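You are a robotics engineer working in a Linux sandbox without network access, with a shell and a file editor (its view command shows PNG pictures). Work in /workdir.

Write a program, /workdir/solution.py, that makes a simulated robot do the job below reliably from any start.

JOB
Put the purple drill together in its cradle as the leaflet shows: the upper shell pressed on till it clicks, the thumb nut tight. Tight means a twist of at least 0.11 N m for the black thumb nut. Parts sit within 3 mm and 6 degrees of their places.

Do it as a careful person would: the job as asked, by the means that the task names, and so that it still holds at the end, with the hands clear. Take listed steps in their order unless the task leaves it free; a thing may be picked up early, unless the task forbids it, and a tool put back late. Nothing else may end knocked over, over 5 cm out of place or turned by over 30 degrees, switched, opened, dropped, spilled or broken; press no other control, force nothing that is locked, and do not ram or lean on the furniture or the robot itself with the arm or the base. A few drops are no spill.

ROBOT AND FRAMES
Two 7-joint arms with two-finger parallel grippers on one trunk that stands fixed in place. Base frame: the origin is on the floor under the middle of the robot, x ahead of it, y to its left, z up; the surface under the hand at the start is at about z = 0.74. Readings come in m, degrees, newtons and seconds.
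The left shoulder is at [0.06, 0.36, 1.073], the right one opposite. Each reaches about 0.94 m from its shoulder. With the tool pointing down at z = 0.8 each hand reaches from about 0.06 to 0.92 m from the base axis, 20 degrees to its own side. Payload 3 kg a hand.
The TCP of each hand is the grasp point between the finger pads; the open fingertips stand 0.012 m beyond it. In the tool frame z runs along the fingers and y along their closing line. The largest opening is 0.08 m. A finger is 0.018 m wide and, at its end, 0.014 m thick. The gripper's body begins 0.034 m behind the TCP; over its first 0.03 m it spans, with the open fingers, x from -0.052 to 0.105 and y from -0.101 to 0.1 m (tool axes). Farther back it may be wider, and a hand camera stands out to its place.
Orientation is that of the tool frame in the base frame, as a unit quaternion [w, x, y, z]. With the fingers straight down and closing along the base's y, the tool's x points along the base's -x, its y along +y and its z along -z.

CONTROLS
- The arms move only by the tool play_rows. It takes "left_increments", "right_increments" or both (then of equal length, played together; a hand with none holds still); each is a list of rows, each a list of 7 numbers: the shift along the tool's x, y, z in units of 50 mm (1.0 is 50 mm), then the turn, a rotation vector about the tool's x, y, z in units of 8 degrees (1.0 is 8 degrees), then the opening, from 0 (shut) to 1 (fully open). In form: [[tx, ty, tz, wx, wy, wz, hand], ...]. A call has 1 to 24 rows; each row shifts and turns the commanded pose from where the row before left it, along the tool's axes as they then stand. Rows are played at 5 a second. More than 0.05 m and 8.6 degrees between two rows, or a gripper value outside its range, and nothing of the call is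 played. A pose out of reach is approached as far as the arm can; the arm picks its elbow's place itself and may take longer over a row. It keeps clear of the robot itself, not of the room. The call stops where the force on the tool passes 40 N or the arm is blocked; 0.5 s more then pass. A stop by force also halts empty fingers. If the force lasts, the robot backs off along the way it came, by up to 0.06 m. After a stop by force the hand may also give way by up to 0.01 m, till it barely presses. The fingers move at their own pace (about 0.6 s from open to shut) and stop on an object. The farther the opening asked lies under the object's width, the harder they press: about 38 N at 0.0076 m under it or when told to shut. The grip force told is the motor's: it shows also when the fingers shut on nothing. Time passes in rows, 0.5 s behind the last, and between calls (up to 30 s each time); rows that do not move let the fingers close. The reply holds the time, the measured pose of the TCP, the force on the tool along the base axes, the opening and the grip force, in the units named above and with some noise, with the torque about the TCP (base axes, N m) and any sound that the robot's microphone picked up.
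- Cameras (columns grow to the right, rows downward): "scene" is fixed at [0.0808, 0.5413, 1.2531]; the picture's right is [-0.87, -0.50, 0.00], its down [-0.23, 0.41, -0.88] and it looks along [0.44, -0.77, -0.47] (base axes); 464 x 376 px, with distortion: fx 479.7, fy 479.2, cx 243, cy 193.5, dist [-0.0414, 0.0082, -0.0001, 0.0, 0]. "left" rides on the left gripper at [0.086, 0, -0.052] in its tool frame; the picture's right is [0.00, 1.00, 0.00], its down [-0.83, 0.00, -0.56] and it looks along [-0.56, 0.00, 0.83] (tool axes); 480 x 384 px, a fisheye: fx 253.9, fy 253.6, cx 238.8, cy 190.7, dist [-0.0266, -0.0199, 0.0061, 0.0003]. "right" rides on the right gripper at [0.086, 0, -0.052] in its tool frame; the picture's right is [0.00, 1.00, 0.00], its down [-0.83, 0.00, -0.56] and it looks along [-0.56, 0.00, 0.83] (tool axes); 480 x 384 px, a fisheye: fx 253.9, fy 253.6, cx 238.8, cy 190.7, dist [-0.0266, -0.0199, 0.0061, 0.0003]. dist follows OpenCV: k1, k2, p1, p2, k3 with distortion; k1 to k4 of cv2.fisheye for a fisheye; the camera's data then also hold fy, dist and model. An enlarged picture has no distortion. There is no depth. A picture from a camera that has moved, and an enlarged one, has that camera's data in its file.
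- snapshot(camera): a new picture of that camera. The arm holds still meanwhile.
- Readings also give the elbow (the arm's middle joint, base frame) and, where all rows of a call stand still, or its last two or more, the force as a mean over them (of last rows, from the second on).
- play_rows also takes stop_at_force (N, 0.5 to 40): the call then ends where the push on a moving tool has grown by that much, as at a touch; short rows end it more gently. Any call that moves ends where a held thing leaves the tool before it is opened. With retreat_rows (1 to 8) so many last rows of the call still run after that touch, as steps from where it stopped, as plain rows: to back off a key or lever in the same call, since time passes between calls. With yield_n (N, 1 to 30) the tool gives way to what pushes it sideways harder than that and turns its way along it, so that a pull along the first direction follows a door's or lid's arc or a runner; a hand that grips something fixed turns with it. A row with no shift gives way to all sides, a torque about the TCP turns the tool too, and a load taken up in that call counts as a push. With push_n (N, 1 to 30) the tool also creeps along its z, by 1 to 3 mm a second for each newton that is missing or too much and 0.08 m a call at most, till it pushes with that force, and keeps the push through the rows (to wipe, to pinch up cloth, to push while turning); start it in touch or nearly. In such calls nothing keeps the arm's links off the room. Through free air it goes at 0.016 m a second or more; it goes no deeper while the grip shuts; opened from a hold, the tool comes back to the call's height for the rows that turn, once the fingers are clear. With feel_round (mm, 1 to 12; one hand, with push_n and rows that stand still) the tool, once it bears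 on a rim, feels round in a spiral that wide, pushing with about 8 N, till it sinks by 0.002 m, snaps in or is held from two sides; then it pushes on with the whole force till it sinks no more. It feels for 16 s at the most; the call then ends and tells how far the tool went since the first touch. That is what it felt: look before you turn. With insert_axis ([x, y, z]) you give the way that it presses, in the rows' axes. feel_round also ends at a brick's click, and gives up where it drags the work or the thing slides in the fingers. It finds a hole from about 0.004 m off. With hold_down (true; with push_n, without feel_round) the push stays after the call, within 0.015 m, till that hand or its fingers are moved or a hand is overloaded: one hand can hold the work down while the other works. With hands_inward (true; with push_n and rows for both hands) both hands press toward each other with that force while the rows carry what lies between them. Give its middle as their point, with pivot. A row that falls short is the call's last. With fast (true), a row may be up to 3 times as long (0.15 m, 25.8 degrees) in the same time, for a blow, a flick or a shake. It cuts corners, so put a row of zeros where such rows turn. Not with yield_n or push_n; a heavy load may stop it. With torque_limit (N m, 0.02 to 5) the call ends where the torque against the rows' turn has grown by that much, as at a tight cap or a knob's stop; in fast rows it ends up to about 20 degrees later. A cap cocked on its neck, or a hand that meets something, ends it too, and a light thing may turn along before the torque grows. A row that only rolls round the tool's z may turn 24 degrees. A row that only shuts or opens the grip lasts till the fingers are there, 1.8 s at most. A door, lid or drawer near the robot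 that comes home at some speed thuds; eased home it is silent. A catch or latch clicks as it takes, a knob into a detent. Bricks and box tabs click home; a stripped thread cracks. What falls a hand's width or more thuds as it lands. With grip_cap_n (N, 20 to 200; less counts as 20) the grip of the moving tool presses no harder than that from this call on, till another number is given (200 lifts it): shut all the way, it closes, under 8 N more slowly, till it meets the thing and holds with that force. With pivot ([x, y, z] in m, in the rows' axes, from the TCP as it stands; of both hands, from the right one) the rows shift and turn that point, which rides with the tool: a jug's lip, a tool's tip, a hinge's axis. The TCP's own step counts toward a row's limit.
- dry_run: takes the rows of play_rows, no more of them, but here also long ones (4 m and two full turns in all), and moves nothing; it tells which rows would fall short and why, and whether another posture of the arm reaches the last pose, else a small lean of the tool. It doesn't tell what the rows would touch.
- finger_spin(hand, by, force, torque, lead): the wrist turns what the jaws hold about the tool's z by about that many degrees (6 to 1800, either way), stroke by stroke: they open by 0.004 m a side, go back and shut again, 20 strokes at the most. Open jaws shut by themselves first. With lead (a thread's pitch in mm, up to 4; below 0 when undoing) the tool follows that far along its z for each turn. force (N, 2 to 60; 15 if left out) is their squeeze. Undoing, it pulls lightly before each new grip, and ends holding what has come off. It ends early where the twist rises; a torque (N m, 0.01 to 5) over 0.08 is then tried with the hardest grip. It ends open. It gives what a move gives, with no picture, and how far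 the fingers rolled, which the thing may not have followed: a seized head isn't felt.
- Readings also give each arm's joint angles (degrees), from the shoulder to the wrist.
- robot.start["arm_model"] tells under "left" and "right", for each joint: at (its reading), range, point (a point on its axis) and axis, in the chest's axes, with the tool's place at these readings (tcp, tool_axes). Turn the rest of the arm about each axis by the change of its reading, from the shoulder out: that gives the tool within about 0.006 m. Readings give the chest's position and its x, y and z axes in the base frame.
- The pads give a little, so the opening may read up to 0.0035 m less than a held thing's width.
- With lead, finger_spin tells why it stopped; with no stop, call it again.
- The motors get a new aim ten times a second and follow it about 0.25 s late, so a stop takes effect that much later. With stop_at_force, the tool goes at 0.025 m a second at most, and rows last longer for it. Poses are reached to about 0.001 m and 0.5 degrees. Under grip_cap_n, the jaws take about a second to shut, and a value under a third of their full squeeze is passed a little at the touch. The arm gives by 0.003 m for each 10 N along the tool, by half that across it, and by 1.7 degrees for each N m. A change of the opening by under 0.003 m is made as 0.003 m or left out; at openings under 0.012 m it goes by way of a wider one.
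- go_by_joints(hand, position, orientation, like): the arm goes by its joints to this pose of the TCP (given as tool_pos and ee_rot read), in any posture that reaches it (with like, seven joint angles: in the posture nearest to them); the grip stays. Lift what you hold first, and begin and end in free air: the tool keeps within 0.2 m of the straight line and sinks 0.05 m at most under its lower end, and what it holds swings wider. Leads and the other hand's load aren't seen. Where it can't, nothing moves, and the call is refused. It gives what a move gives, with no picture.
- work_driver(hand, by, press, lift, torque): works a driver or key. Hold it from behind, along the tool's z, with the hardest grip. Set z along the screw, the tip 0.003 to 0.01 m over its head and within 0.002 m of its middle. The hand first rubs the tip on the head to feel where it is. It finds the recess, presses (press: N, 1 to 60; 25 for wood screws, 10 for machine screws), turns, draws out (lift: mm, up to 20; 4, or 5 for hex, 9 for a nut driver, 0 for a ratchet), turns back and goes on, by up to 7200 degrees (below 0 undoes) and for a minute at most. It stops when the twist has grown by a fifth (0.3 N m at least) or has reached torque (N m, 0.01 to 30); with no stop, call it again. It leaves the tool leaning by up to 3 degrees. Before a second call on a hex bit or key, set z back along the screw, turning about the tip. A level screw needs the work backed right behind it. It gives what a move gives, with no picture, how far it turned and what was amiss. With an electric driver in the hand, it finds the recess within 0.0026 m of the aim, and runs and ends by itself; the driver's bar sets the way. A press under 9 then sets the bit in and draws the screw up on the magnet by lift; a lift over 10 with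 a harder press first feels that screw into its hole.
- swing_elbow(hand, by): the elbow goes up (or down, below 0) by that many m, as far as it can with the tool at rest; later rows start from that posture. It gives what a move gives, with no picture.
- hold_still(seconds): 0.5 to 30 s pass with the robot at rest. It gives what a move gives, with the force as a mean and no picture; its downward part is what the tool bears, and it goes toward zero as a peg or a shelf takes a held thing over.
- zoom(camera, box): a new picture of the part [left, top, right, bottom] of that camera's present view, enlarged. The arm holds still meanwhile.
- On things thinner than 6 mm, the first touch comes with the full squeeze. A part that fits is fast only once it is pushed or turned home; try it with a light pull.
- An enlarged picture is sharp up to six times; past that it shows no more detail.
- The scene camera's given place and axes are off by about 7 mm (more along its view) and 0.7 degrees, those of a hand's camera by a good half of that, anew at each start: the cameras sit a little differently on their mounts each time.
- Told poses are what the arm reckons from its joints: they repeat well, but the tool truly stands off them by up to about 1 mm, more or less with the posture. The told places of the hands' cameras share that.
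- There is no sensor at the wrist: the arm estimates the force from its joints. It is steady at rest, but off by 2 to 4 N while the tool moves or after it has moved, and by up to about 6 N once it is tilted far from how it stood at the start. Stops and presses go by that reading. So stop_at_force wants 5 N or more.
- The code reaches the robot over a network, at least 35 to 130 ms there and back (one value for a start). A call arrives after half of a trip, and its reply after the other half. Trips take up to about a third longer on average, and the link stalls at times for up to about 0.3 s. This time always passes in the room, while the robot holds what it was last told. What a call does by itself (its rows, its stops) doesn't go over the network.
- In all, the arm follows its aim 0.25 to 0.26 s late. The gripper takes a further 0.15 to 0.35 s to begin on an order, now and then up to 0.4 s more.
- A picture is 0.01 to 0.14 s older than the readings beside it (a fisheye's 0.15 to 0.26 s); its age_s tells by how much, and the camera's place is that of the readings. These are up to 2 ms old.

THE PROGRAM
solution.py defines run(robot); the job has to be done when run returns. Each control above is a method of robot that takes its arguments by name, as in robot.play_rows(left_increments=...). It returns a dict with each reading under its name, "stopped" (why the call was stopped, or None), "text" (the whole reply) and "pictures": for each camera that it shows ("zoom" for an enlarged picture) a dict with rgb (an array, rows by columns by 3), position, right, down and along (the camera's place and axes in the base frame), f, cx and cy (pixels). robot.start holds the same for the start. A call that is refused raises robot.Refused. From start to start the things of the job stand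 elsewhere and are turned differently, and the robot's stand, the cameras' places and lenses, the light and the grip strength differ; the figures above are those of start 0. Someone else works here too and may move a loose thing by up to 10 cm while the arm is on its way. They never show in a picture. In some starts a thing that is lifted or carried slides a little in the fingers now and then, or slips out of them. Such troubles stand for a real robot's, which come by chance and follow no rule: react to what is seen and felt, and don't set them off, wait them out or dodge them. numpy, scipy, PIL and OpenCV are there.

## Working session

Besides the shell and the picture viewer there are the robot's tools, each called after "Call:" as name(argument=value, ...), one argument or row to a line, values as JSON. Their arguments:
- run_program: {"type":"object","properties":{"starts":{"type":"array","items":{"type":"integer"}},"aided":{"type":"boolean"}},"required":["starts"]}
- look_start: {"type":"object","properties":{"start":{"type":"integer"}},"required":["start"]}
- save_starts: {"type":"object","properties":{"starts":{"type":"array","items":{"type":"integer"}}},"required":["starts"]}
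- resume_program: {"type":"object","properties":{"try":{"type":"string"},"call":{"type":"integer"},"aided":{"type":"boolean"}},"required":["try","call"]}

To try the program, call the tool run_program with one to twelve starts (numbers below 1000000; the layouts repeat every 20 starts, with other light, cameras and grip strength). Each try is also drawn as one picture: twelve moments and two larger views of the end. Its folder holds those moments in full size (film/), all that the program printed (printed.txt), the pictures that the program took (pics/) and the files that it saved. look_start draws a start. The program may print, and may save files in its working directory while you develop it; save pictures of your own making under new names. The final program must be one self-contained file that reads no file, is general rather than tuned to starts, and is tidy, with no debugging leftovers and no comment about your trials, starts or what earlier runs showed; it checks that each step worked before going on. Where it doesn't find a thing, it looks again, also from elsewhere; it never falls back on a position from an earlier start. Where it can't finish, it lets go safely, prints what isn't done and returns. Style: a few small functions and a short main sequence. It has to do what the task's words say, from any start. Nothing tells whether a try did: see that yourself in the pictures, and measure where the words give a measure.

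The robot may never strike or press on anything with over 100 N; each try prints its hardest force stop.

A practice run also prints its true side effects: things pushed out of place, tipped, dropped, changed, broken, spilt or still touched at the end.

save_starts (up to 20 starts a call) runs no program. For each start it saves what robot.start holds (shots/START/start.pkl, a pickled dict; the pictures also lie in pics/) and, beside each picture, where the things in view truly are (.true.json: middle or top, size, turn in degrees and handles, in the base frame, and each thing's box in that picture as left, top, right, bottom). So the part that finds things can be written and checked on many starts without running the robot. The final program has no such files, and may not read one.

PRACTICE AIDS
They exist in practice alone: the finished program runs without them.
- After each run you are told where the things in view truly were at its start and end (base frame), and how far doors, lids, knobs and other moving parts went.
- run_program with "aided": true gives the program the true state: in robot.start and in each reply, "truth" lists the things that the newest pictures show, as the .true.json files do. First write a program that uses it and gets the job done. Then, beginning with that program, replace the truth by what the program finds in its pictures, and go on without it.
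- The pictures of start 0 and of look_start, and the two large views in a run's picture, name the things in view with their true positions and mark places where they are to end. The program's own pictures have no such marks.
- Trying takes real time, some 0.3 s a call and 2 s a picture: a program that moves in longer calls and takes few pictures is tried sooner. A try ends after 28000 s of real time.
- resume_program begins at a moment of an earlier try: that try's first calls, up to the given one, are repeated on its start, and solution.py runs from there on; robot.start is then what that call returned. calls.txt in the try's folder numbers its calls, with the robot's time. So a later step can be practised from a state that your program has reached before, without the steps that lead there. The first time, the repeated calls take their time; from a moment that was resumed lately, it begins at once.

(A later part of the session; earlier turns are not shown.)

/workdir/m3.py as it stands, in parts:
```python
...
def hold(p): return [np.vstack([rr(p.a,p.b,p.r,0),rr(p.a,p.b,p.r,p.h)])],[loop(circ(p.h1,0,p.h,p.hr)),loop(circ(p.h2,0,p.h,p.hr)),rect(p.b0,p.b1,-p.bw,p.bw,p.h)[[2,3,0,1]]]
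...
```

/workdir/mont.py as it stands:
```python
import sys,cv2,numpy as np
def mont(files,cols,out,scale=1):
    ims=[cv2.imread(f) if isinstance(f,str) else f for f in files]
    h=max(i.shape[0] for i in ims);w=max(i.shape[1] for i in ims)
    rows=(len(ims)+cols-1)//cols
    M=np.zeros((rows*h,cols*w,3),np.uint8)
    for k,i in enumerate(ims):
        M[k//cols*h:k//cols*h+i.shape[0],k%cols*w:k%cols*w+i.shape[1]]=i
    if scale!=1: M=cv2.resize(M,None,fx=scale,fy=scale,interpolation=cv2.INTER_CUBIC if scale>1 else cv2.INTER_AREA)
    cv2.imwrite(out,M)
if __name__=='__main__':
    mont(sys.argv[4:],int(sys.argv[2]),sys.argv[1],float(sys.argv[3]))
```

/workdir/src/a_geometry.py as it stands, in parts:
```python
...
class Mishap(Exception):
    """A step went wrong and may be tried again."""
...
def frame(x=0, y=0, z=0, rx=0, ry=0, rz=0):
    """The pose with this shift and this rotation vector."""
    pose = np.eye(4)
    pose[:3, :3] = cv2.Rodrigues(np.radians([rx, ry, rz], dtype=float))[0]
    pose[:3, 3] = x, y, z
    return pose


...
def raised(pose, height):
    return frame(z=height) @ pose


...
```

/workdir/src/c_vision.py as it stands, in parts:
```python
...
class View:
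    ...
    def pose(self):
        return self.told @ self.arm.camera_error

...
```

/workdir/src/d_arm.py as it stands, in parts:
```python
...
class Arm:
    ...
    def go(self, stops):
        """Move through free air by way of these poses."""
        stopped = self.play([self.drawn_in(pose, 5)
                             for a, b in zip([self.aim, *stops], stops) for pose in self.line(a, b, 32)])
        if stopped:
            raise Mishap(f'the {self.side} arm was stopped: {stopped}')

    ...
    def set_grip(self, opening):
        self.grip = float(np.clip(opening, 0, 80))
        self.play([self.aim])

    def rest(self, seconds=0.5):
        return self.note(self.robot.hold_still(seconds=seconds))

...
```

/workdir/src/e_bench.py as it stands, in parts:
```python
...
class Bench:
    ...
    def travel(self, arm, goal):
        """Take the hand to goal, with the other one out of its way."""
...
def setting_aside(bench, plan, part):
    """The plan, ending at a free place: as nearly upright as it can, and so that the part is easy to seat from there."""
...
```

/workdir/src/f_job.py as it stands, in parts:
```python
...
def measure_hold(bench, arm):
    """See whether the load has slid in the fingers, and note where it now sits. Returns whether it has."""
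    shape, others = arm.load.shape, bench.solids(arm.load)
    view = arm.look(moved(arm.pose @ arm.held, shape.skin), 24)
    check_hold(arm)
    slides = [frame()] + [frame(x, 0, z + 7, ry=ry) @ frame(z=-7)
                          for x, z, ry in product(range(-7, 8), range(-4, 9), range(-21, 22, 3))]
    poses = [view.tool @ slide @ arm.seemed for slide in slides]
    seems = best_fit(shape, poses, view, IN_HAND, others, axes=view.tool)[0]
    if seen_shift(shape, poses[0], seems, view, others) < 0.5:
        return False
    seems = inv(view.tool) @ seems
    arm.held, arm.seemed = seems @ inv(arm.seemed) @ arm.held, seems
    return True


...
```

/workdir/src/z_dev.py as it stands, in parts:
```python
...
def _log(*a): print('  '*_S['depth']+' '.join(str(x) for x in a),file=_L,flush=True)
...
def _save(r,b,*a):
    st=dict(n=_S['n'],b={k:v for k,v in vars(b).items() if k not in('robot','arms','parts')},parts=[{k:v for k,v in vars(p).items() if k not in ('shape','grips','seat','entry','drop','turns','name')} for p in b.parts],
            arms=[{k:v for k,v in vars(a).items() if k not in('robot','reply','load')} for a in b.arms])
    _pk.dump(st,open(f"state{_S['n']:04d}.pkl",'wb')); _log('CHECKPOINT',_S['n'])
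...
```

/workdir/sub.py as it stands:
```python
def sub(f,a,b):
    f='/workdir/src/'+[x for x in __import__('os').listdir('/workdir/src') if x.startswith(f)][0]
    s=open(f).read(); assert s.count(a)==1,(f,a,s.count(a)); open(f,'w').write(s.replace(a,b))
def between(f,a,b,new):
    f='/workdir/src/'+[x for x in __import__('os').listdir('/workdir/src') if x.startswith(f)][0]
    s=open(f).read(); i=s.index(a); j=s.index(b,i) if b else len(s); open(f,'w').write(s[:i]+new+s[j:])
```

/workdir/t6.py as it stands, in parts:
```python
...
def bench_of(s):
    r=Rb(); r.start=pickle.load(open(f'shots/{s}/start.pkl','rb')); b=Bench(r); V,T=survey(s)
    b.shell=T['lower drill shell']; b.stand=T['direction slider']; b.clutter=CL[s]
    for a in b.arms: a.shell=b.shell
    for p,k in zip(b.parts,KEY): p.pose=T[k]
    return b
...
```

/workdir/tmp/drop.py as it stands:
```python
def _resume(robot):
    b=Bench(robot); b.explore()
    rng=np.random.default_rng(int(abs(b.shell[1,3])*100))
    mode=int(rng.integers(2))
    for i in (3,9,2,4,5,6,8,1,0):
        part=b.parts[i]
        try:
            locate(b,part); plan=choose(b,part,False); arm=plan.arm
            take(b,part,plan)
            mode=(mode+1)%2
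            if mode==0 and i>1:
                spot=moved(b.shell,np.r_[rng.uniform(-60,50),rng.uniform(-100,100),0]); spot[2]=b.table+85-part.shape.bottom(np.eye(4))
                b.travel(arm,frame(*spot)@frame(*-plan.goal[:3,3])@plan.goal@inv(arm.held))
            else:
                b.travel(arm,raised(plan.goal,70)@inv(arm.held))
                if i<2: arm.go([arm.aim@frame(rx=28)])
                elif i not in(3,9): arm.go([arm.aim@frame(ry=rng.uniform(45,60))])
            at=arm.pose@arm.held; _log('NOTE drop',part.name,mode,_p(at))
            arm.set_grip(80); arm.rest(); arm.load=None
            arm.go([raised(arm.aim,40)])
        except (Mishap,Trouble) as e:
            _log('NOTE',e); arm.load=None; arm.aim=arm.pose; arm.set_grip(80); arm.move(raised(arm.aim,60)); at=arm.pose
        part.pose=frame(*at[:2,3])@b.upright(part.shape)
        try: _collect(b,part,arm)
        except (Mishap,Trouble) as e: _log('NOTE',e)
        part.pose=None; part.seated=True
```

Call:
run_program(
  starts=[1,12,18,19],
  aided=true,
)

```text
start 1: the program ran to its end; ended at 449 s after 244 calls; force stops 0; side effects: none; picture: runs/024_start1/film.png
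truly, at the start (base frame, m): drill motor middle [0.449, -0.162, 0.758], turned 41.0 degrees; drill gearbox middle [0.732, -0.201, 0.762], turned -99.0 degrees; trigger switch middle [0.642, -0.271, 0.752], turned 113.0 degrees; speed control board middle [0.647, -0.34, 0.751], turned -12.0 degrees; contact block middle [0.878, -0.2, 0.751], turned -73.0 degrees; work light middle [0.713, -0.088, 0.75], turned 98.0 degrees; direction slider middle [0.583, -0.123, 0.769], turned -100.0 degrees; bit holder middle [0.518, -0.016, 0.746], turned -115.0 degrees; upper drill shell middle [0.683, 0.217, 0.755], turned 89.0 degrees; black thumb nut middle [0.551, -0.374, 0.749], turned 149.0 degrees; lower drill shell middle [0.67, 0.047, 0.79], turned -90.0 degrees; slider stand middle [0.583, -0.123, 0.752], turned -100.0 degrees; purple drill leaflet middle [0.923, 0.087, 0.873], turned -90.0 degrees; battery cell middle [0.642, 0.443, 0.766], turned 90.0 degrees; battery cell middle [0.588, 0.443, 0.766], turned 90.0 degrees; battery cover middle [0.755, 0.47, 0.776], turned -90.0 degrees
truly, at the end (base frame, m): drill motor middle [0.449, -0.162, 0.758], turned 41.0 degrees; drill gearbox middle [0.74, -0.03, 0.779], turned -90.0 degrees; trigger switch middle [0.642, -0.271, 0.752], turned 113.0 degrees; speed control board middle [0.647, -0.34, 0.751], turned -12.0 degrees; contact block middle [0.783, -0.227, 0.751], turned -74.0 degrees; work light middle [0.666, -0.14, 0.75], turned 0.0 degrees; direction slider middle [0.583, -0.123, 0.769], turned -100.0 degrees; bit holder middle [0.518, -0.016, 0.746], turned -115.0 degrees; upper drill shell middle [0.683, 0.217, 0.755], turned 89.0 degrees; black thumb nut middle [0.551, -0.374, 0.749], turned 149.0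 degrees; battery cell middle [0.588, 0.443, 0.766], turned 90.0 degrees; battery cell middle [0.588, 0.497, 0.766], turned 90.0 degrees; cell stand middle [0.615, 0.47, 0.748], turned -90.0 degrees; battery cell middle [0.642, 0.443, 0.766], turned 90.0 degrees; battery cell middle [0.642, 0.497, 0.766], turned 90.0 degrees; battery case middle [0.65, 0.638, 0.761], turned -90.0 degrees
Not done: put in the gearbox, put in the motor, put in the trigger switch, put in the direction slider, put in the speed board, put in the work light, put in the contact block, put on the upper shell, press it shut, put on the bit holder, put on the thumb nut, tighten it
solution.py", line 1612, in run
    while steps and attempt(bench, *steps[0][1:]):
                    ~~~~~~~^^^^^^^^^^^^^^^^^^^^^^
  File "solution.py", line 1597, in attempt
    step(bench, *parts)
    ~~~~^^^^^^^^^^^^^^^
  File "solution.py", line 1657, in g
    if after: after(r,*a,**k)
              ~~~~~^^^^^^^^^^
  File "solution.py", line 1735, in _save
    _pk.dump(st,open(f"state{_S['n']:04d}.pkl",'wb')); _log('CHECKPOINT',_S['n'])
    ~~~~~~~~^^^^^^^^^^^^^^^^^^^^^^^^^^^^^^^^^^^^^^^^^
_pickle.PicklingError: Can't pickle <class '<run_path>.Arm'>: import of module '<run_path>' failed

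start 12: the program ran to its end; ended at 498 s after 276 calls; force stops 0; side effects: none; picture: runs/024_start12/film.png
truly, at the start (base frame, m): drill motor middle [0.745, -0.158, 0.758], turned 87.0 degrees; drill gearbox middle [0.889, -0.326, 0.762], turned 7.0 degrees; trigger switch middle [0.697, -0.321, 0.752], turned -38.0 degrees; speed control board middle [0.587, -0.175, 0.751], turned -161.0 degrees; contact block middle [0.509, -0.236, 0.751], turned 153.0 degrees; work light middle [0.865, -0.134, 0.75], turned -144.0 degrees; direction slider middle [0.565, -0.086, 0.769], turned -64.0 degrees; bit holder middle [0.857, -0.419, 0.746], turned -180.0 degrees; upper drill shell middle [0.733, 0.167, 0.755], turned -82.0 degrees; black thumb nut middle [0.64, -0.015, 0.749], turned -159.0 degrees; lower drill shell middle [0.771, -0.003, 0.79], turned -90.0 degrees; slider stand middle [0.565, -0.086, 0.752], turned -64.0 degrees; battery cell middle [0.688, 0.393, 0.766], turned 90.0 degrees; battery cell middle [0.742, 0.393, 0.766], turned 90.0 degrees
truly, at the end (base frame, m): drill motor middle [0.745, -0.158, 0.758], turned 87.0 degrees; drill gearbox middle [0.839, -0.08, 0.779], turned -91.0 degrees; trigger switch middle [0.697, -0.321, 0.752], turned -38.0 degrees; speed control board middle [0.587, -0.175, 0.751], turned -161.0 degrees; contact block middle [0.509, -0.236, 0.751], turned 153.0 degrees; work light middle [0.585, 0.117, 0.75], turned -29.0 degrees; direction slider middle [0.565, -0.086, 0.769], turned -64.0 degrees; bit holder middle [0.857, -0.419, 0.746], turned -180.0 degrees; upper drill shell middle [0.733, 0.167, 0.755], turned -82.0 degrees; black thumb nut middle [0.64, -0.015, 0.749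], turned -159.0 degrees; battery cell middle [0.688, 0.447, 0.766], turned 90.0 degrees; battery cell middle [0.688, 0.393, 0.766], turned 90.0 degrees
Not done: put in the gearbox, put in the motor, put in the trigger switch, put in the direction slider, put in the speed board, put in the work light, put in the contact block, put on the upper shell, press it shut, put on the bit holder, put on the thumb nut, tighten it
solution.py", line 1612, in run
    while steps and attempt(bench, *steps[0][1:]):
                    ~~~~~~~^^^^^^^^^^^^^^^^^^^^^^
  File "solution.py", line 1597, in attempt
    step(bench, *parts)
    ~~~~^^^^^^^^^^^^^^^
  File "solution.py", line 1657, in g
    if after: after(r,*a,**k)
              ~~~~~^^^^^^^^^^
  File "solution.py", line 1735, in _save
    _pk.dump(st,open(f"state{_S['n']:04d}.pkl",'wb')); _log('CHECKPOINT',_S['n'])
    ~~~~~~~~^^^^^^^^^^^^^^^^^^^^^^^^^^^^^^^^^^^^^^^^^
_pickle.PicklingError: Can't pickle <class '<run_path>.Arm'>: import of module '<run_path>' failed

start 18: the program ran to its end; ended at 400 s after 235 calls; force stops 0; side effects: none; picture: runs/024_start18/film.png
truly, at the start (base frame, m): drill motor middle [0.505, 0.034, 0.758], turned -46.0 degrees; drill gearbox middle [0.765, -0.36, 0.762], turned 45.0 degrees; trigger switch middle [0.716, -0.174, 0.752], turned -173.0 degrees; speed control board middle [0.822, 0.064, 0.751], turned 80.0 degrees; contact block middle [0.58, -0.254, 0.751], turned 168.0 degrees; work light middle [0.806, 0.017, 0.75], turned 105.0 degrees; direction slider middle [0.583, -0.078, 0.769], turned -86.0 degrees; bit holder middle [0.622, -0.409, 0.746], turned 67.0 degrees; upper drill shell middle [0.657, 0.26, 0.755], turned 142.0 degrees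; black thumb nut middle [0.467, -0.114, 0.749], turned 156.0 degrees; slider stand middle [0.583, -0.078, 0.752], turned -86.0 degrees; lower drill shell middle [0.671, 0.047, 0.79], turned -90.0 degrees; battery cell middle [0.642, 0.443, 0.766], turned 90.0 degrees; battery cell middle [0.588, 0.443, 0.766], turned 90.0 degrees; battery cover middle [0.755, 0.47, 0.776], turned -90.0 degrees; purple drill leaflet middle [0.977, 0.02, 0.873], turned -89.0 degrees
truly, at the end (base frame, m): drill motor middle [0.505, 0.034, 0.758], turned -46.0 degrees; drill gearbox middle [0.74, -0.031, 0.779], turned -90.0 degrees; trigger switch middle [0.716, -0.174, 0.752], turned -173.0 degrees; speed control board middle [0.822, 0.064, 0.751], turned 80.0 degrees; contact block middle [0.58, -0.254, 0.751], turned 168.0 degrees; work light middle [0.434, 0.198, 0.75], turned -148.0 degrees; direction slider middle [0.583, -0.078, 0.769], turned -86.0 degrees; bit holder middle [0.622, -0.409, 0.746], turned 67.0 degrees; upper drill shell middle [0.657, 0.26, 0.755], turned 142.0 degrees; black thumb nut middle [0.467, -0.114, 0.749], turned 156.0 degrees; battery cell middle [0.588, 0.443, 0.766], turned 90.0 degrees; battery cell middle [0.588, 0.497, 0.766], turned 90.0 degrees; cell stand middle [0.615, 0.47, 0.748], turned -90.0 degrees; battery cell middle [0.642, 0.443, 0.766], turned 90.0 degrees; battery cell middle [0.642, 0.497, 0.766], turned 90.0 degrees; battery case middle [0.65, 0.637, 0.761], turned -90.0 degrees
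Not done: put in the gearbox, put in the motor, put in the trigger switch, put in the direction slider, put in the speed board, put in the work light, put in the contact block, put on the upper shell, press it shut, put on the bit holder, put on the thumb nut, tighten it
solution.py", line 1612, in run
    while steps and attempt(bench, *steps[0][1:]):
                    ~~~~~~~^^^^^^^^^^^^^^^^^^^^^^
  File "solution.py", line 1597, in attempt
    step(bench, *parts)
    ~~~~^^^^^^^^^^^^^^^
  File "solution.py", line 1657, in g
    if after: after(r,*a,**k)
              ~~~~~^^^^^^^^^^
  File "solution.py", line 1735, in _save
    _pk.dump(st,open(f"state{_S['n']:04d}.pkl",'wb')); _log('CHECKPOINT',_S['n'])
    ~~~~~~~~^^^^^^^^^^^^^^^^^^^^^^^^^^^^^^^^^^^^^^^^^
_pickle.PicklingError: Can't pickle <class '<run_path>.Arm'>: import of module '<run_path>' failed

start 19: the program ran to its end; ended at 612 s after 317 calls; force stops 0; side effects: none; picture: runs/024_start19/film.png
truly, at the start (base frame, m): drill motor middle [0.429, -0.273, 0.758], turned 106.0 degrees; drill gearbox middle [0.866, -0.05, 0.762], turned 86.0 degrees; trigger switch middle [0.681, -0.266, 0.752], turned 133.0 degrees; speed control board middle [0.743, -0.343, 0.751], turned -129.0 degrees; contact block middle [0.473, -0.142, 0.751], turned -179.0 degrees; work light middle [0.577, 0.015, 0.75], turned -116.0 degrees; direction slider middle [0.509, -0.058, 0.769], turned -112.0 degrees; bit holder middle [0.833, -0.226, 0.746], turned 128.0 degrees; upper drill shell middle [0.635, 0.215, 0.755], turned 142.0 degrees; black thumb nut middle [0.667, -0.132, 0.749], turned 179.0 degrees; lower drill shell middle [0.721, -0.003, 0.79], turned -90.0 degrees; slider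 stand middle [0.509, -0.058, 0.752], turned -112.0 degrees; battery cell middle [0.692, 0.393, 0.766], turned 90.0 degrees; battery cell middle [0.638, 0.393, 0.766], turned 90.0 degrees; cell stand middle [0.665, 0.42, 0.748], turned -90.0 degrees; battery cover middle [0.805, 0.42, 0.776], turned -90.0 degrees
truly, at the end (base frame, m): drill motor middle [0.429, -0.273, 0.758], turned 106.0 degrees; drill gearbox middle [0.79, -0.08, 0.779], turned -90.0 degrees; trigger switch middle [0.681, -0.266, 0.752], turned 133.0 degrees; speed control board middle [0.743, -0.343, 0.751], turned -129.0 degrees; contact block middle [0.473, -0.142, 0.751], turned -179.0 degrees; work light middle [0.577, 0.015, 0.75], turned -116.0 degrees; direction slider middle [0.509, -0.058, 0.769], turned -112.0 degrees; bit holder middle [0.833, -0.226, 0.746], turned 128.0 degrees; upper drill shell middle [0.635, 0.215, 0.755], turned 142.0 degrees; black thumb nut middle [0.667, -0.132, 0.749], turned 179.0 degrees; battery cell middle [0.638, 0.447, 0.766], turned 90.0 degrees; battery cell middle [0.638, 0.393, 0.766], turned 90.0 degrees; cell stand middle [0.665, 0.42, 0.748], turned -90.0 degrees; battery cell middle [0.692, 0.447, 0.766], turned 90.0 degrees; battery cell middle [0.692, 0.393, 0.766], turned 90.0 degrees
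Mishap: the fingers met something on their way in
Mishap: the right arm was stopped: stopped in row 2 (right hand): the held thing left the tool; the commanded pose is now the measured one
Not done: put in the gearbox, put in the motor, put in the trigger switch, put in the direction slider, put in the speed board, put in the work light, put in the contact block, put on the upper shell, press it shut, put on the bit holder, put on the thumb nut, tighten it
solution.py", line 1612, in run
    while steps and attempt(bench, *steps[0][1:]):
                    ~~~~~~~^^^^^^^^^^^^^^^^^^^^^^
  File "solution.py", line 1597, in attempt
    step(bench, *parts)
    ~~~~^^^^^^^^^^^^^^^
  File "solution.py", line 1657, in g
    if after: after(r,*a,**k)
              ~~~~~^^^^^^^^^^
  File "solution.py", line 1735, in _save
    _pk.dump(st,open(f"state{_S['n']:04d}.pkl",'wb')); _log('CHECKPOINT',_S['n'])
    ~~~~~~~~^^^^^^^^^^^^^^^^^^^^^^^^^^^^^^^^^^^^^^^^^
_pickle.PicklingError: Can't pickle <class '<run_path>.Arm'>: import of module '<run_path>' failed
```

```bash
cd /workdir; ./sm 024 | cut -c1-900; grep -v "settle\|search" runs/024_start19/log.txt | cut -c1-210 | head -90
```

```text
== 024_start1 #149 hold6 SLID [ 1.6 -0.3 -0.9  0.2 -0.3 -0.5] work light shift 0.5 | #160 plan right cost 40 pitch -30 roll 17 w 0 open 0 lift 0 push  | FOUND contact block tilt 0 upset False err [0.8 0.  0.4] yaw -0.2 tilt 0 | Traceback (most recent call last): | _pickle.PicklingError: Can't pickle <class '<run_path>.Arm'>: import of module '<run_path>' failed | END 244 664s
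== 024_start12 #125 plan right cost 43 pitch 30 roll 9 w 0 open 0 lift 0 push  | FOUND work light tilt 0 upset False err [-0.5 -0.1 -0.3] yaw 0.6 tilt 0 | Traceback (most recent call last): | _pickle.PicklingError: Can't pickle <class '<run_path>.Arm'>: import of module '<run_path>' failed | END 276 604s
== 024_start18 #125 plan left cost 119 pitch -18 roll 0 w 26 open 31 lift 0 set down  | #156 hold6 SLID [-1.  -0.1 -0.2  0.   3.1 -0.3] work light shift 0.75 | Traceback (most recent call last): | _pickle.PicklingError: Can't pickle <class '<run_path>.Arm'>: import of module '<run_path>' failed | END 235 524s
== 024_start19 #125 plan right cost 89 pitch -30 roll 9 w 0 open 0 lift 0 push  | FOUND gearbox tilt 0 upset False err [ 0.9 -0.   0.2] yaw -0.1 tilt 0 | #161 plan right cost 75 pitch 18 roll 11 w 44 open 47 lift 0 set down  | #170 touch | #171 touch | #171 the fingers met something on their way in | FOUND gearbox tilt 0 upset False err [ 0.9 -0.5  0.2] yaw -0.5 tilt 0 | #199 plan right cost 76 pitch 18 roll 11 w 44 open 49 lift 0 set down  | #207 touch | #213 the right arm was stopped: the held thing left the tool | FOUND gearbox tilt 0 upset False err [ 0.8 -0.6  0.2] yaw 0.1 tilt 0 | #241 plan right cost 70 pitch -12 roll -18 w 44 open 56 lift 0 set down  | Traceback (most recent call last): | _pickle.PicklingError: Can't pickle <class '<run_path>.Arm'>: import of module '<run_path>' failed | END 317 795s
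#43 fit1 LOWER_SHELL moved [-4.2  2.1 -4.5 -0.   0.  -2.1] merit 0.86
#43 fit2 LOWER_SHELL moved [ 2.1 -0.3 -2.5 -0.  -0.1 -2.3] merit 0.84
cal left [-1.51, 1.12, -5.42, 0.09, 0.26, 0.02] [719.44, -2.44, 778.68, -0.12, 0.09, -90.19]
cal right [-5.55, -1.81, -3.74, -0.34, -0.36, -0.07] [720.91, -2.93, 779.01, 0.01, 0.01, -90.26]
spot upper shell [635.7 216.1 740.    0.   -0.  142. ] err [ 0.7  1.1 -0.5] yaw 0.0 tilt 0
spot gearbox [866.9 -51.3 762.2   0.   -0.   85.4] err [ 0.9 -1.3  0.2] yaw -0.6 tilt 0
spot motor [ 430.9 -273.6  758.3    0.    -0.   105.3] err [ 1.9 -0.6  0.3] yaw -0.7 tilt 0
spot bit holder [ 834.2 -226.4  746.    -0.    -0.   127.5] err [ 1.2 -0.4 -0. ] yaw -0.5 tilt 0
spot direction slider [ 510.3  -58.5  769.    -0.     0.  -111.9] err [ 1.3 -0.5 -0. ] yaw 0.1 tilt 0
spot trigger switch [ 692.1 -276.   752.     0.     0.   132.5] err [1.6 0.3 0. ] yaw -0.5 tilt 0
spot speed board [ 743.7 -343.2  751.    -0.    -0.    50.5] err [ 0.7 -0.2  0. ] yaw 179.5 tilt 0
spot contact block [ 474.1 -149.8  751.     0.     0.  -179. ] err [ 0.9 -0.3  0. ] yaw 0.0 tilt 0
spot work light [ 579.4   18.6  750.     0.    -0.  -114.7] err [ 0.3 -0.9  0. ] yaw 1.3 tilt 0
spot thumb nut [ 667.4 -131.9  749.     0.     0.    96. ] err [0.4 0.1 0. ] yaw -83.0 tilt 0
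CHECKPOINT 119
#119 [285s] place gearbox
  #119 [340s] locate gearbox
    spot gearbox [866.  -50.7 762.1  -0.   -0.   85.6] err [-0.  -0.7  0.1] yaw -0.4 tilt 0
  plan right cost 89 pitch -30 roll 9 w 0 open 0 lift 0 push goal [ 882.4 -118.8  762.1   -0.    -0.    85.6]
  #125 [414s] nudge gearbox
    #130 play_rows {'stop_at_force': 9} STOP: None F [-2.5, -0.4, 0.0] pos [0.8415, 0.0112, 0.7896] op 0.0 []
    #136 play_rows {'stop_at_force': 11} STOP: None F [-2.5, 2.0, 2.9] pos [0.858, -0.0594, 0.7908] op 0.0 []
  #137 [439s] locate gearbox
    #137 [439s] find gearbox
      #155 recognise3 [875.9 -90.  761.5  -0.4  -0.4  81.9] [0.6]
      FOUND gearbox [875.9 -90.  762.2  -0.   -0.   81.9] tilt 0 upset False err [ 0.9 -0.   0.2] yaw -0.1 tilt 0
  #155 [487s] locate gearbox
    spot gearbox [876.2 -89.9 762.2  -0.    0.   81.9] err [1.2 0.1 0.2] yaw -0.1 tilt 0
  plan right cost 75 pitch 18 roll 11 w 44 open 47 lift 0 set down goal [ 600.  -400.   762.2    0.     0.     0. ]
  #161 [535s] take gearbox
    #166 sight4 [ 0.2 -0.5 -0.3  0.  -0.  -0. ] [0.51, 0.51, 0.49, 0.14, 0.14, 0.22, 0.17] err [ 1.7  0.2 -0.1] yaw -0.1 tilt 0
    #170 play_rows {'stop_at_force': 9} STOP: the force on the tool changed by as much as was asked; the commanded p F [-2.3, -0.3, 0.6] pos [0.8662, -0.14, 0.793] op 0.0475 []
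    #171 play_rows {'stop_at_force': 9} STOP: the force on the tool changed by as much as was asked; the commanded p F [-1.6, -0.1, -0.1] pos [0.8675, -0.137, 0.7822] op 0.0475 []
    !! Mishap the fingers met something on their way in
  !! Mishap the fingers met something on their way in
#171 [559s] recover
#175 [562s] place gearbox
  #175 [562s] locate gearbox
    #175 [562s] find gearbox
      #193 recognise5 [874.9 -89.5 761.5  -0.3  -0.3  82.5] [0.6]
      FOUND gearbox [874.9 -89.5 762.2  -0.   -0.   82.5] tilt 0 upset False err [ 0.9 -0.5  0.2] yaw -0.5 tilt 0
  #193 [596s] locate gearbox
    spot gearbox [874.8 -89.4 762.2  -0.    0.   82.6] err [ 0.8 -0.4  0.2] yaw -0.4 tilt 0
  plan right cost 76 pitch 18 roll 11 w 44 open 49 lift 0 set down goal [ 600.  -400.   762.2    0.     0.     0. ]
  #199 [634s] take gearbox
    #204 sight6 [ 0.3 -0.5 -0.1  0.   0.   0. ] [0.51, 0.49, 0.51, 0.21, 0.22, 0.23, 0.15] err [ 1.4 -0.1  0. ] yaw -0.4 tilt 0
    #207 play_rows {'stop_at_force': 9} STOP: the force on the tool changed by as much as was asked; the commanded p F [-2.2, -0.7, 1.1] pos [0.8658, -0.1394, 0.7931] op 0.0475 []
    #208 play_rows {'stop_at_force': 9} STOP: None F [-1.6, -1.5, 0.3] pos [0.8684, -0.1321, 0.7677] op 0.0475 []
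    #212 fit7 GEARBOX moved [ 1.9 -1.9 -0.2 -0.1  0.  -2.6] merit 0.59
    #212 fit8 GEARBOX moved [ 0.1 -0.2  0.  -0.  -0.2 -0.2] merit 0.63
    #213 play_rows {} STOP: the held thing left the tool; the commanded pose is now the measured o F [-1.8, -1.1, 1.1] pos [0.8685, -0.1332, 0.8134] op 0.0 []
    !! Mishap the right arm was stopped: stopped in row 2 (right hand): the held thing left the tool; the commanded pose is now the measured one
  !! Mishap the right arm was stopped: stopped in row 2 (right hand): the held thing left the tool; the commanded pose is now the measured one
#213 [665s] recover
#217 [667s] place gearbox
  #217 [667s] locate gearbox
    #217 [667s] find gearbox
      #235 recognise9 [ 881.8 -100.6  761.6   -0.3   -0.4   86.1] [0.57]
      FOUND gearbox [ 881.8 -100.6  762.2   -0.    -0.    86.1] tilt 0 upset False err [ 0.8 -0.6  0.2] yaw 0.1 tilt 0
  #235 [702s] locate gearbox
    spot gearbox [ 881.8 -100.3  762.2   -0.    -0.    86.1] err [ 0.8 -0.3  0.2] yaw 0.1 tilt 0
  plan right cost 70 pitch -12 roll -18 w 44 open 56 lift 0 set down goal [460.   80.  762.2   0.    0.  -60. ]
  #241 [715s] take gearbox
    #247 sight10 [ 0.2  0.2 -0.1 -0.   0.   0.1] [0.56, 0.29, 0.3, 0.56, 0.19, 0.56, 0.29] err [ 0.6 -0.1  0.1] yaw 0.2 tilt 0
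    #250 play_rows {'stop_at_force': 9} STOP: None F [-2.6, 0.3, 0.4] pos [0.8763, -0.1432, 0.769] op 0.0559 []
    #254 fit11 GEARBOX moved [ 0.8 -1.4  0.5  0.   0.5 -2.5] merit 0.55
    #254 fit12 GEARBOX moved [ 0.  -0.2  0.2  0.3 -0.  -0.2] merit 0.59
    held vs plan [ 0.8 -1.4  0.5  0.   0.5 -2.5] opening 43.4 err [  1.    0.3 -45.2] yaw -0.2 tilt 0
  #255 [731s] set_down gearbox
    #262 hold13 same [ 0.   0.1  0.1  0.4 -0.3  0.2] gearbox shift 0.27 [0.58, 0.59, 0.58, 0.41, 0.59, 0.52, 0.58] op 43.4
    #264 play_rows {'stop_at_force': 8} STOP: None F [-2.1, 1.0, -2.2] pos [0.4392, 0.1195, 0.7687] op 0.0434 []
    #264 [745s] let_go
  #267 [749s] locate gearbox
    spot gearbox [460.   79.7 762.1   0.    0.  -60.1] err [-0.  -0.3  0.1] yaw -0.1 tilt 0
  plan right cost 8 pitch 0 roll 0 w 43 open 55 lift 0 seat goal [790.1 -80.2 779.    0.    0.  -90.3]
  #272 [756s] take gearbox
    #277 sight14 [ 0.2  0.2 -0.1  0.   0.  -0.1] [0.53, 0.53, 0.26, 0.3, 0.53, 0.53, 0.23] err [ 0.2 -0.3  0. ] yaw -0.2 tilt 0
    #279 play_rows {'stop_at_force': 9} STOP: None F [-1.0, -0.3, 0.7] pos [0.4623, 0.0755, 0.7677] op 0.0554 []
    #283 fit15 GEARBOX moved [-0.4  0.1 -0.1  0.   0.5 -0.1] merit 0.52
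    #283 fit16 GEARBOX moved [-0.3  0.  -0.1  0.1  0.2  0. ] merit 0.53
    held vs plan [-0.4  0.1 -0.1  0.   0.5 -0.1] opening 43.4 err [ -0.1   1.1 -45. ] yaw -0.2 tilt 0
  #284 [766s] put_in gearbox
    #290 hold17 same [-0.   0.  -0.   0.1 -0.   0. ] gearbox shift 0.04 [0.55, 0.54, 0.55, 0.38, 0.4, 0.39, 0.5] op 43.4
    #292 fit18 LOWER_SHELL moved [-0.  0.  0.  0.  0.  0.] merit 0.00
    #305 play_rows {'stop_at_force': 7} STOP: None F [-1.5, -0.6, -2.4] pos [0.7902, -0.0852, 0.7851] op 0.0434 []
    lowered [ 0.1  0.3 -0.   0.   0.1  0.1] lift 0
    #305 [785s] let_go
    #310 inspect19 gearbox [-0.4  0.2 -0.6  0.1  0.6  0.1] 0.58  err [ 0.3  0.2 -0.6] yaw -0.1 tilt 0
#310 [789s] withdraw
  #310 [789s] recover/workdir/./sm:14: DeprecationWarning: 'count' is passed as positional argument
  elif s.startswith('FOUND'): out.append(re.sub(r'\[.*?\] ','',s,1)[:110])
```

```bash
cd /workdir && sed -i "s/re.sub(r'\\\\\[.\*?\\\\\] ','',s,1)/re.sub(r'\\\\[.*?\\\\] ','',s,count=1)/" sm && grep -B7 -A5 SLID runs/024_start1/log.txt runs/024_start18/log.txt -h | grep -v settle | cut -c1-200; python - <<'E'
import cv2
from mont import mont
ims=[cv2.imread(f'runs/024_start{s}/fit00{k}.jpg') for s in (1,18) for k in (5,6)]
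print([i.shape for i in ims])
mont([cv2.resize(i,(480,400)) for i in ims],2,'tmp/m.png')
E
```

```text
spot upper shell [684.1 216.6 740.4   0.   -0.   87.6] err [ 1.1 -0.4 -0.1] yaw -1.4 tilt 0
#119 search GEARBOX [(0.46, array([ 732.8, -199.7,  -99.1]))]
spot gearbox [ 732.8 -199.7  762.6    0.     0.   -99.1] err [0.8 1.3 0.6] yaw -0.1 tilt 0
#119 search MOTOR [(0.53, array([ 449.2, -161.3,   40.7])), (0.37, array([ 448.2, -160.5,   40.5])), (0.3, array([ 440.4, -162.5, -138.5]))]
spot motor [ 449.2 -161.3  758.7    0.    -0.    40.7] err [0.2 0.7 0.7] yaw -0.3 tilt 0
#119 search HOLDER [(0.63, array([ 519.4,  -13.9, -115.1])), (0.6, array([ 518. ,  -14.4, -115.2])), (0.52, array([519.4, -13.7,  65. ]))]
spot bit holder [ 519.4  -13.9  746.4   -0.     0.  -115.1] err [1.4 2.1 0.4] yaw -0.1 tilt 0
#119 search SLIDER_IN_STAND [(0.57, array([ 583.6, -122.1, -100.8])), (0.56, array([ 583.6, -122.1,   79.3])), (0.49, array([ 582.2, -122.3, -100. ]))]
spot direction slider [ 583.6 -122.1  769.4    0.    -0.  -100.8] err [0.6 0.9 0.4] yaw -0.8 tilt 0
#119 search TRIGGER [(0.65, array([ 648.2, -283. ,  113.6])), (0.53, array([ 649.5, -281.8,  113.5])), (0.44, array([ 648.5, -281.9,  113.2]))]
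spot trigger switch [ 648.2 -283.   752.4   -0.    -0.   113.6] err [0.6 0.9 0.4] yaw 0.6 tilt 0
#119 search BOARD [(0.66, array([ 646.5, -339.5,  167.4])), (0.65, array([ 646.5, -339.5,  -12.7])), (0.64, array([ 648.5, -339.7,  167.7]))]
spot speed board [ 646.5 -339.5  751.4   -0.     0.   167.4] err [-0.5  0.5  0.4] yaw 179.4 tilt 0
--
    #138 play_rows {'stop_at_force': 9} STOP: None F [0.5, -0.4, -0.2] pos [0.7147, -0.0923, 0.7641] op 0.0305 []
    #143 fit4 LIGHT moved [-0.4  0.4  0.  -0.  -0.2 -1. ] merit 0.58
    #143 fit5 LIGHT moved [ 2.5  0.  -1.6 -0.2 -0.8  0.1] merit 0.60
    held vs plan [-0.4  0.4  0.  -0.  -0.2 -1. ] opening 17.1 err [ -0.5  -0.  -44.5] yaw -0.5 tilt 0
  #144 [341s] set_down work light
    #149 hold6 SLID [ 1.6 -0.3 -0.9  0.2 -0.3 -0.5] work light shift 0.5 [0.75, 0.74, 0.72, 0.74, 0.61, 0.74, 0.74] op 17.1
    #151 play_rows {'stop_at_force': 8} STOP: None F [1.2, -1.5, 1.3] pos [0.6622, -0.14, 0.7637] op 0.0171 []
    #151 [351s] let_go
  #154 [427s] locate contact block
    #160 search CONTACTS [(0.47, array([ 884.7, -197.1,  -73.5])), (0.47, array([ 884.7, -197.1,  -73.4])), (0.47, array([ 884.7, -197.1,  -73.4]))]
    spot contact block [ 884.7 -197.1  751.4   -0.     0.   -73.5] err [-0.4  0.8  0.4] yaw -0.5 tilt 0
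--
spot upper shell [657.3 259.9 739.7   0.    0.  142. ] err [ 0.3 -0.1 -0.8] yaw -0.0 tilt 0
#119 search GEARBOX [(0.52, array([ 765.3, -360.1,   45. ])), (0.46, array([ 765.8, -360.5,   45.2]))]
spot gearbox [ 765.3 -360.1  761.9    0.     0.    45. ] err [ 0.3 -0.1 -0.1] yaw -0.0 tilt 0
#119 search MOTOR [(0.53, array([505.3,  34.3, -45.9])), (0.33, array([500.1,  39.7, 134.5])), (0.2, array([ 986.7, -596.5,  -72.7]))]
spot motor [505.3  34.3 758.    0.    0.  -45.9] err [ 0.3  0.3 -0. ] yaw 0.1 tilt 0
#119 search HOLDER [(0.72, array([ 621.8, -409.1,   67.2])), (0.72, array([ 622.3, -409.1,   67.1])), (0.6, array([ 622.7, -409. ,   67.1]))]
spot bit holder [ 621.8 -409.1  745.7    0.    -0.    67.2] err [-0.2 -0.1 -0.3] yaw 0.2 tilt 0
#119 search SLIDER_IN_STAND [(0.51, array([582.8, -78.2,  93.6])), (0.51, array([582.8, -78.2, -86.6])), (0.49, array([582.7, -78.6, -86.3]))]
spot direction slider [582.8 -78.2 768.7   0.   -0.   93.6] err [-0.2 -0.2 -0.3] yaw 179.6 tilt 0
#119 search TRIGGER [(0.54, array([ 730. , -172.4, -172.9])), (0.48, array([ 729.8, -172.9, -173.7]))]
spot trigger switch [ 730.  -172.4  751.7    0.    -0.  -172.9] err [ 0.1 -0.1 -0.3] yaw 0.1 tilt 0
#119 search BOARD [(0.53, array([824. ,  64.3,  80.3])), (0.53, array([824. ,  64.3, -99.9]))]
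spot speed board [824.   64.3 750.7   0.   -0.   80.3] err [ 2.   0.3 -0.3] yaw 0.3 tilt 0
--
    #142 play_rows {'stop_at_force': 9} STOP: None F [0.7, 0.4, 0.6] pos [0.8149, 0.0181, 0.7596] op 0.0312 []
    #149 fit4 LIGHT moved [-0.   1.2  0.7 -0.   0.2 -0. ] merit 0.70
    #149 fit5 LIGHT moved [-0.1 -0.9  1.   2.1  0.5  0.3] merit 0.75
    held vs plan [-0.   1.2  0.7 -0.   0.2 -0. ] opening 25.1 err [  0.3  -0.  -44.7] yaw -0.3 tilt 1
  #150 [402s] set_down work light
    #156 hold6 SLID [-1.  -0.1 -0.2  0.   3.1 -0.3] work light shift 0.75 [0.61, 0.66, 0.5, 0.67, 0.62, 0.62, 0.66] op 25.1
    #158 play_rows {'stop_at_force': 8} STOP: None F [-1.0, 0.1, 0.4] pos [0.4301, 0.2069, 0.7593] op 0.0251 []
    #158 [418s] let_go
  #161 [424s] locate gearbox
    #169 search GEARBOX [(0.5, array([ 765.4, -360.3,   45.1])), (0.49, array([ 765.4, -360.3,   45.1]))]
    spot gearbox [ 765.4 -360.3  761.8    0.    -0.    45.1] err [ 0.4 -0.3 -0.2] yaw 0.1 tilt 0
[(480, 480, 3), (480, 480, 3), (480, 480, 3), (480, 480, 3)]
```

View /workdir/tmp/m.png

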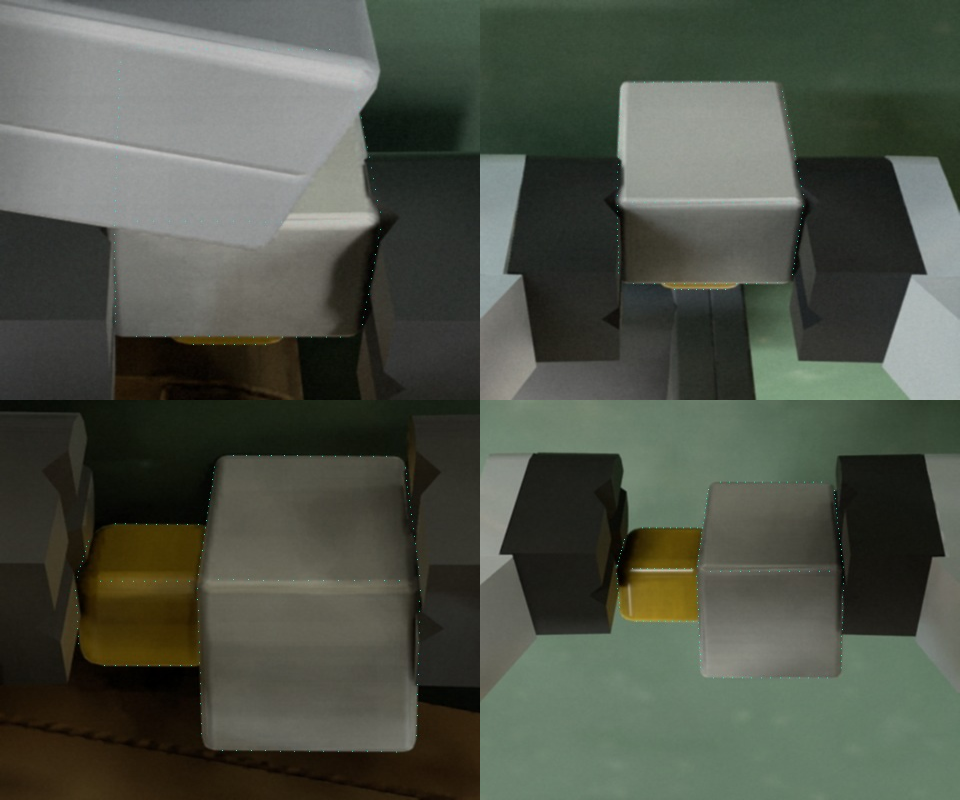

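```bash
cd /workdir && grep -h "SLID" runs/0[12]*/log.txt | sed 's/^ *//' | cut -c1-130 | head -40; echo; grep -h " same " runs/024*/log.txt | sed 's/^ *//' | cut -c1-100; grep -c "hold[0-9]" runs/02[0-3]*/log.txt | tr '\n' ' '
```

```text
#95 search SLIDER_IN_STAND [(0.56, array([ 501.9, -123.6,  -94.9])), (0.56, array([ 501.9, -123.6,   85.2])), (0.46, array([ 501.7
#119 search SLIDER_IN_STAND [(0.56, array([ 502. , -124. ,   84.7])), (0.56, array([ 502. , -124. ,  -95.2])), (0.44, array([ 501.
#255 search SLIDER_IN_STAND [(0.6, array([ 501.4, -123.8,   84.7])), (0.6, array([ 501.4, -123.8,  -95.3])), (0.58, array([ 501.4,
#260 search SLIDER_IN_STAND [(0.42, array([ 501.2, -123.7,   84.7]))]
#266 fit16 SLIDER moved [ 0.4  0.4  0.1 -0.1 -0.   0.9] merit 0.41
#266 fit17 SLIDER moved [ 0.1  0.2 -0.2 -0.8 -1.1 -0.8] merit 0.42
#273 fit18 SLIDER moved [-0.2 -0.  -1.   1.1  1.  -0.4] merit 0.56
#288 fit20 SLIDER moved [ 0.5 -0.2  0.1  0.5  0.1 -0.1] merit 0.72
#119 search SLIDER_IN_STAND [(0.52, array([ 455.1, -269.7,  -62.2])), (0.52, array([ 455.1, -269.7,  118. ])), (0.48, array([ 453.
#301 search SLIDER_IN_STAND [(0.4, array([ 454.9, -268.8,  -62. ])), (0.4, array([ 454.9, -268.8,  118. ])), (0.4, array([ 454.9, 
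#306 search SLIDER_IN_STAND [(0.56, array([ 454.4, -268.1,  -61.8]))]
#313 fit19 SLIDER moved [-0.3 -1.  -0.2 -0.   0.1  1.1] merit 0.46
#313 fit20 SLIDER moved [-0.  -0.  -0.4 -2.   0.2 -0.1] merit 0.52
#358 hold26 SLID [-0.7 -0.   0.6  0.  -0.5 -0.3] [0.8, 0.75, 0.72, 0.8, 0.54, 0.52, 0.72] op 19.1
#674 hold54 SLID [-0.5  0.   1.3  0.1  1.1  0.1] [0.76, 0.76, 0.76, 0.76, 0.76, 0.76, 0.76] op 16.8
#710 hold59 SLID [-0.6  0.1  0.4  0.2 -0.5 -0. ] [0.44, 0.4, 0.43, 0.35, 0.27, 0.44, 0.43] op 21.5
#119 search SLIDER_IN_STAND [(0.56, array([ 583.7, -122.4,   79.1])), (0.56, array([ 583.7, -122.4, -101. ])), (0.46, array([ 581.
#146 hold3 SLID [ 1.2 -0.7 -0.6  0.2 -0.1 -0.2] [0.71, 0.68, 0.7, 0.48, 0.7, 0.45, 0.49] op 17.1
#454 search SLIDER_IN_STAND [(0.69, array([ 583. , -123.1,   79.3])), (0.68, array([ 583. , -123.1, -100.7])), (0.68, array([ 583.
#459 search SLIDER_IN_STAND [(0.34, array([ 582.9, -122.7,   79.4]))]
#465 fit14 SLIDER moved [-0.1  0.3  0.   0.  -0.1  0.1] merit 0.39
#465 fit15 SLIDER moved [-0.   0.2 -0.6 -2.6 -0.3 -0.1] merit 0.38
#472 hold16 SLID [ 2.4 -0.  -0.9 -0.  -3.   0. ] [0.48, 0.51, 0.51, 0.43, 0.47, 0.51, 0.44] op 13.2
#490 search SLIDER_IN_STAND []
#494 search SLIDER_IN_STAND [(0.21, array([ 579.3, -131.9,  -99.8])), (0.2, array([ 579.3, -131.8,   79.7]))]
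#499 search SLIDER_IN_STAND [(0.32, array([ 583.1, -122.8, -100.6])), (0.32, array([ 583.1, -122.8,   79.3]))]
#504 search SLIDER_IN_STAND []
#511 search SLIDER_IN_STAND [(0.37, array([ 583.1, -122.9,   79.3])), (0.37, array([ 583.1, -122.9, -100.7])), (0.37, array([ 583.
#516 search SLIDER_IN_STAND []
#523 search SLIDER_IN_STAND [(0.38, array([ 583.1, -122.9,   79.3])), (0.38, array([ 583.1, -122.9, -100.7])), (0.38, array([ 583.
#528 search SLIDER_IN_STAND []
#535 search SLIDER_IN_STAND [(0.39, array([ 582.9, -122.9,   79.3])), (0.39, array([ 582.9, -122.9, -100.7])), (0.39, array([ 582.
#540 search SLIDER_IN_STAND []
#547 search SLIDER_IN_STAND [(0.37, array([ 583.2, -122.9,   79.3])), (0.37, array([ 583.2, -122.9, -100.7])), (0.37, array([ 583.
#552 search SLIDER_IN_STAND []
#559 search SLIDER_IN_STAND [(0.37, array([ 583.1, -123. , -100.7])), (0.37, array([ 583.1, -123.1,   79.3])), (0.37, array([ 583.
#564 search SLIDER_IN_STAND []
#571 search SLIDER_IN_STAND [(0.37, array([ 582.8, -122.9,   79.3])), (0.37, array([ 582.8, -122.9, -100.7])), (0.37, array([ 582.
#576 search SLIDER_IN_STAND []
#583 search SLIDER_IN_STAND [(0.34, array([ 583.2, -122.7, -100.7])), (0.32, array([ 583.2, -122.8,   79.3])), (0.32, array([ 583.

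#217 hold11 same [ 0.   0.   0.   0.1  0.  -0. ] gearbox shift 0.03 [0.57, 0.57, 0.57, 0.51, 0.41, 0
#176 hold7 same [-1.4  0.   0.9  0.1  0.6  0.3] work light shift 0.31 [0.58, 0.58, 0.58, 0.55, 0.42,
#205 hold11 same [ 0.1 -0.   0.   0.   0.4 -0. ] gearbox shift 0.12 [0.54, 0.55, 0.54, 0.54, 0.54, 0
#250 hold15 same [-0.1  0.  -0.  -0.1 -0.   0.1] gearbox shift 0.09 [0.44, 0.44, 0.43, 0.44, 0.33, 0
#186 hold10 same [-0.1  0.   0.1 -0.   0.  -0. ] gearbox shift 0.05 [0.61, 0.61, 0.61, 0.6, 0.61, 0.
#215 hold14 same [ 0.1  0.  -0.   0.1  0.   0.1] gearbox shift 0.08 [0.59, 0.43, 0.59, 0.5, 0.59, 0.
#262 hold13 same [ 0.   0.1  0.1  0.4 -0.3  0.2] gearbox shift 0.27 [0.58, 0.59, 0.58, 0.41, 0.59, 0
#290 hold17 same [-0.   0.  -0.   0.1 -0.   0. ] gearbox shift 0.04 [0.55, 0.54, 0.55, 0.38, 0.4, 0.
runs/020_start2/log.txt:0 runs/021_start2/log.txt:0 runs/022_start0/log.txt:15 runs/022_start1/log.txt:13 runs/022_start3/log.txt:12 runs/022_start5/log.txt:0 runs/023_start2/log.txt:0 runs/023_start4/log.txt:0 runs/023_start5/log.txt:0 runs/023_start6/log.txt:0 runs/023_start8/log.txt:0 runs/023_start9/log.txt:0 
```

```bash
cd /workdir && python - <<'E'
from sub import *
sub('f',"view, others) < 0.5:","view, others) < 0.8:")
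sub('z',"'turns','name')}","'turns','name','tried_grips')}")
E
cat > tmp/drop2.py <<'E'

_put=put_in; _done=set()
def put_in(b,part,plan):
    i=b.parts.index(part); arm=plan.arm
    key=int(round(b.shell[0,3]/50))+int(round(b.shell[1,3]/50))
    sel=_S.setdefault('sel',[(2,5,9),(3,4,8),(0,6,9),(1,3,5)][int(abs(b.parts[7].pose[0,3]+b.parts[7].pose[1,3])/7)%4])
    if i not in sel or i in _done: return _put(b,part,plan)
    _done.add(i); rng=np.random.default_rng(i)
    p=setting_aside(b,plan,part)
    b.travel(arm,raised(p.goal,60)@inv(arm.held))
    arm.go([arm.aim@(frame(rx=25) if i<2 else frame(ry=58))])
    if i==0: arm.go([raised(arm.aim,50)@frame(rx=30)])
    _log('NOTE drop',part.name)
    arm.set_grip(80); arm.rest(); arm.set_grip(0); arm.rest()
    raise Mishap('test drop')
E
./mk tmp/drop2.py; python - <<'E'
import sys
sys.argv=['x']
from t6 import *
for s in range(20):
    b=bench_of(s); v=abs(b.parts[7].pose[0,3]+b.parts[7].pose[1,3])/7; print(s,int(v)%4,round(v%1,1),end=' | ')
E
```

```text
0 0 0.1 | 1 0 0.6 | 2 0 0.4 | 3 3 0.0 | 4 0 0.1 | 5 1 0.6 | 6 1 0.1 | 7 2 0.0 | 8 1 0.0 | 9 2 0.1 | 10 0 0.6 | 11 2 0.9 | 12 0 0.6 | 13 3 0.1 | 14 0 0.0 | 15 0 0.6 | 16 2 0.4 | 17 0 0.3 | 18 3 0.0 | 19 1 0.4 | 
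```

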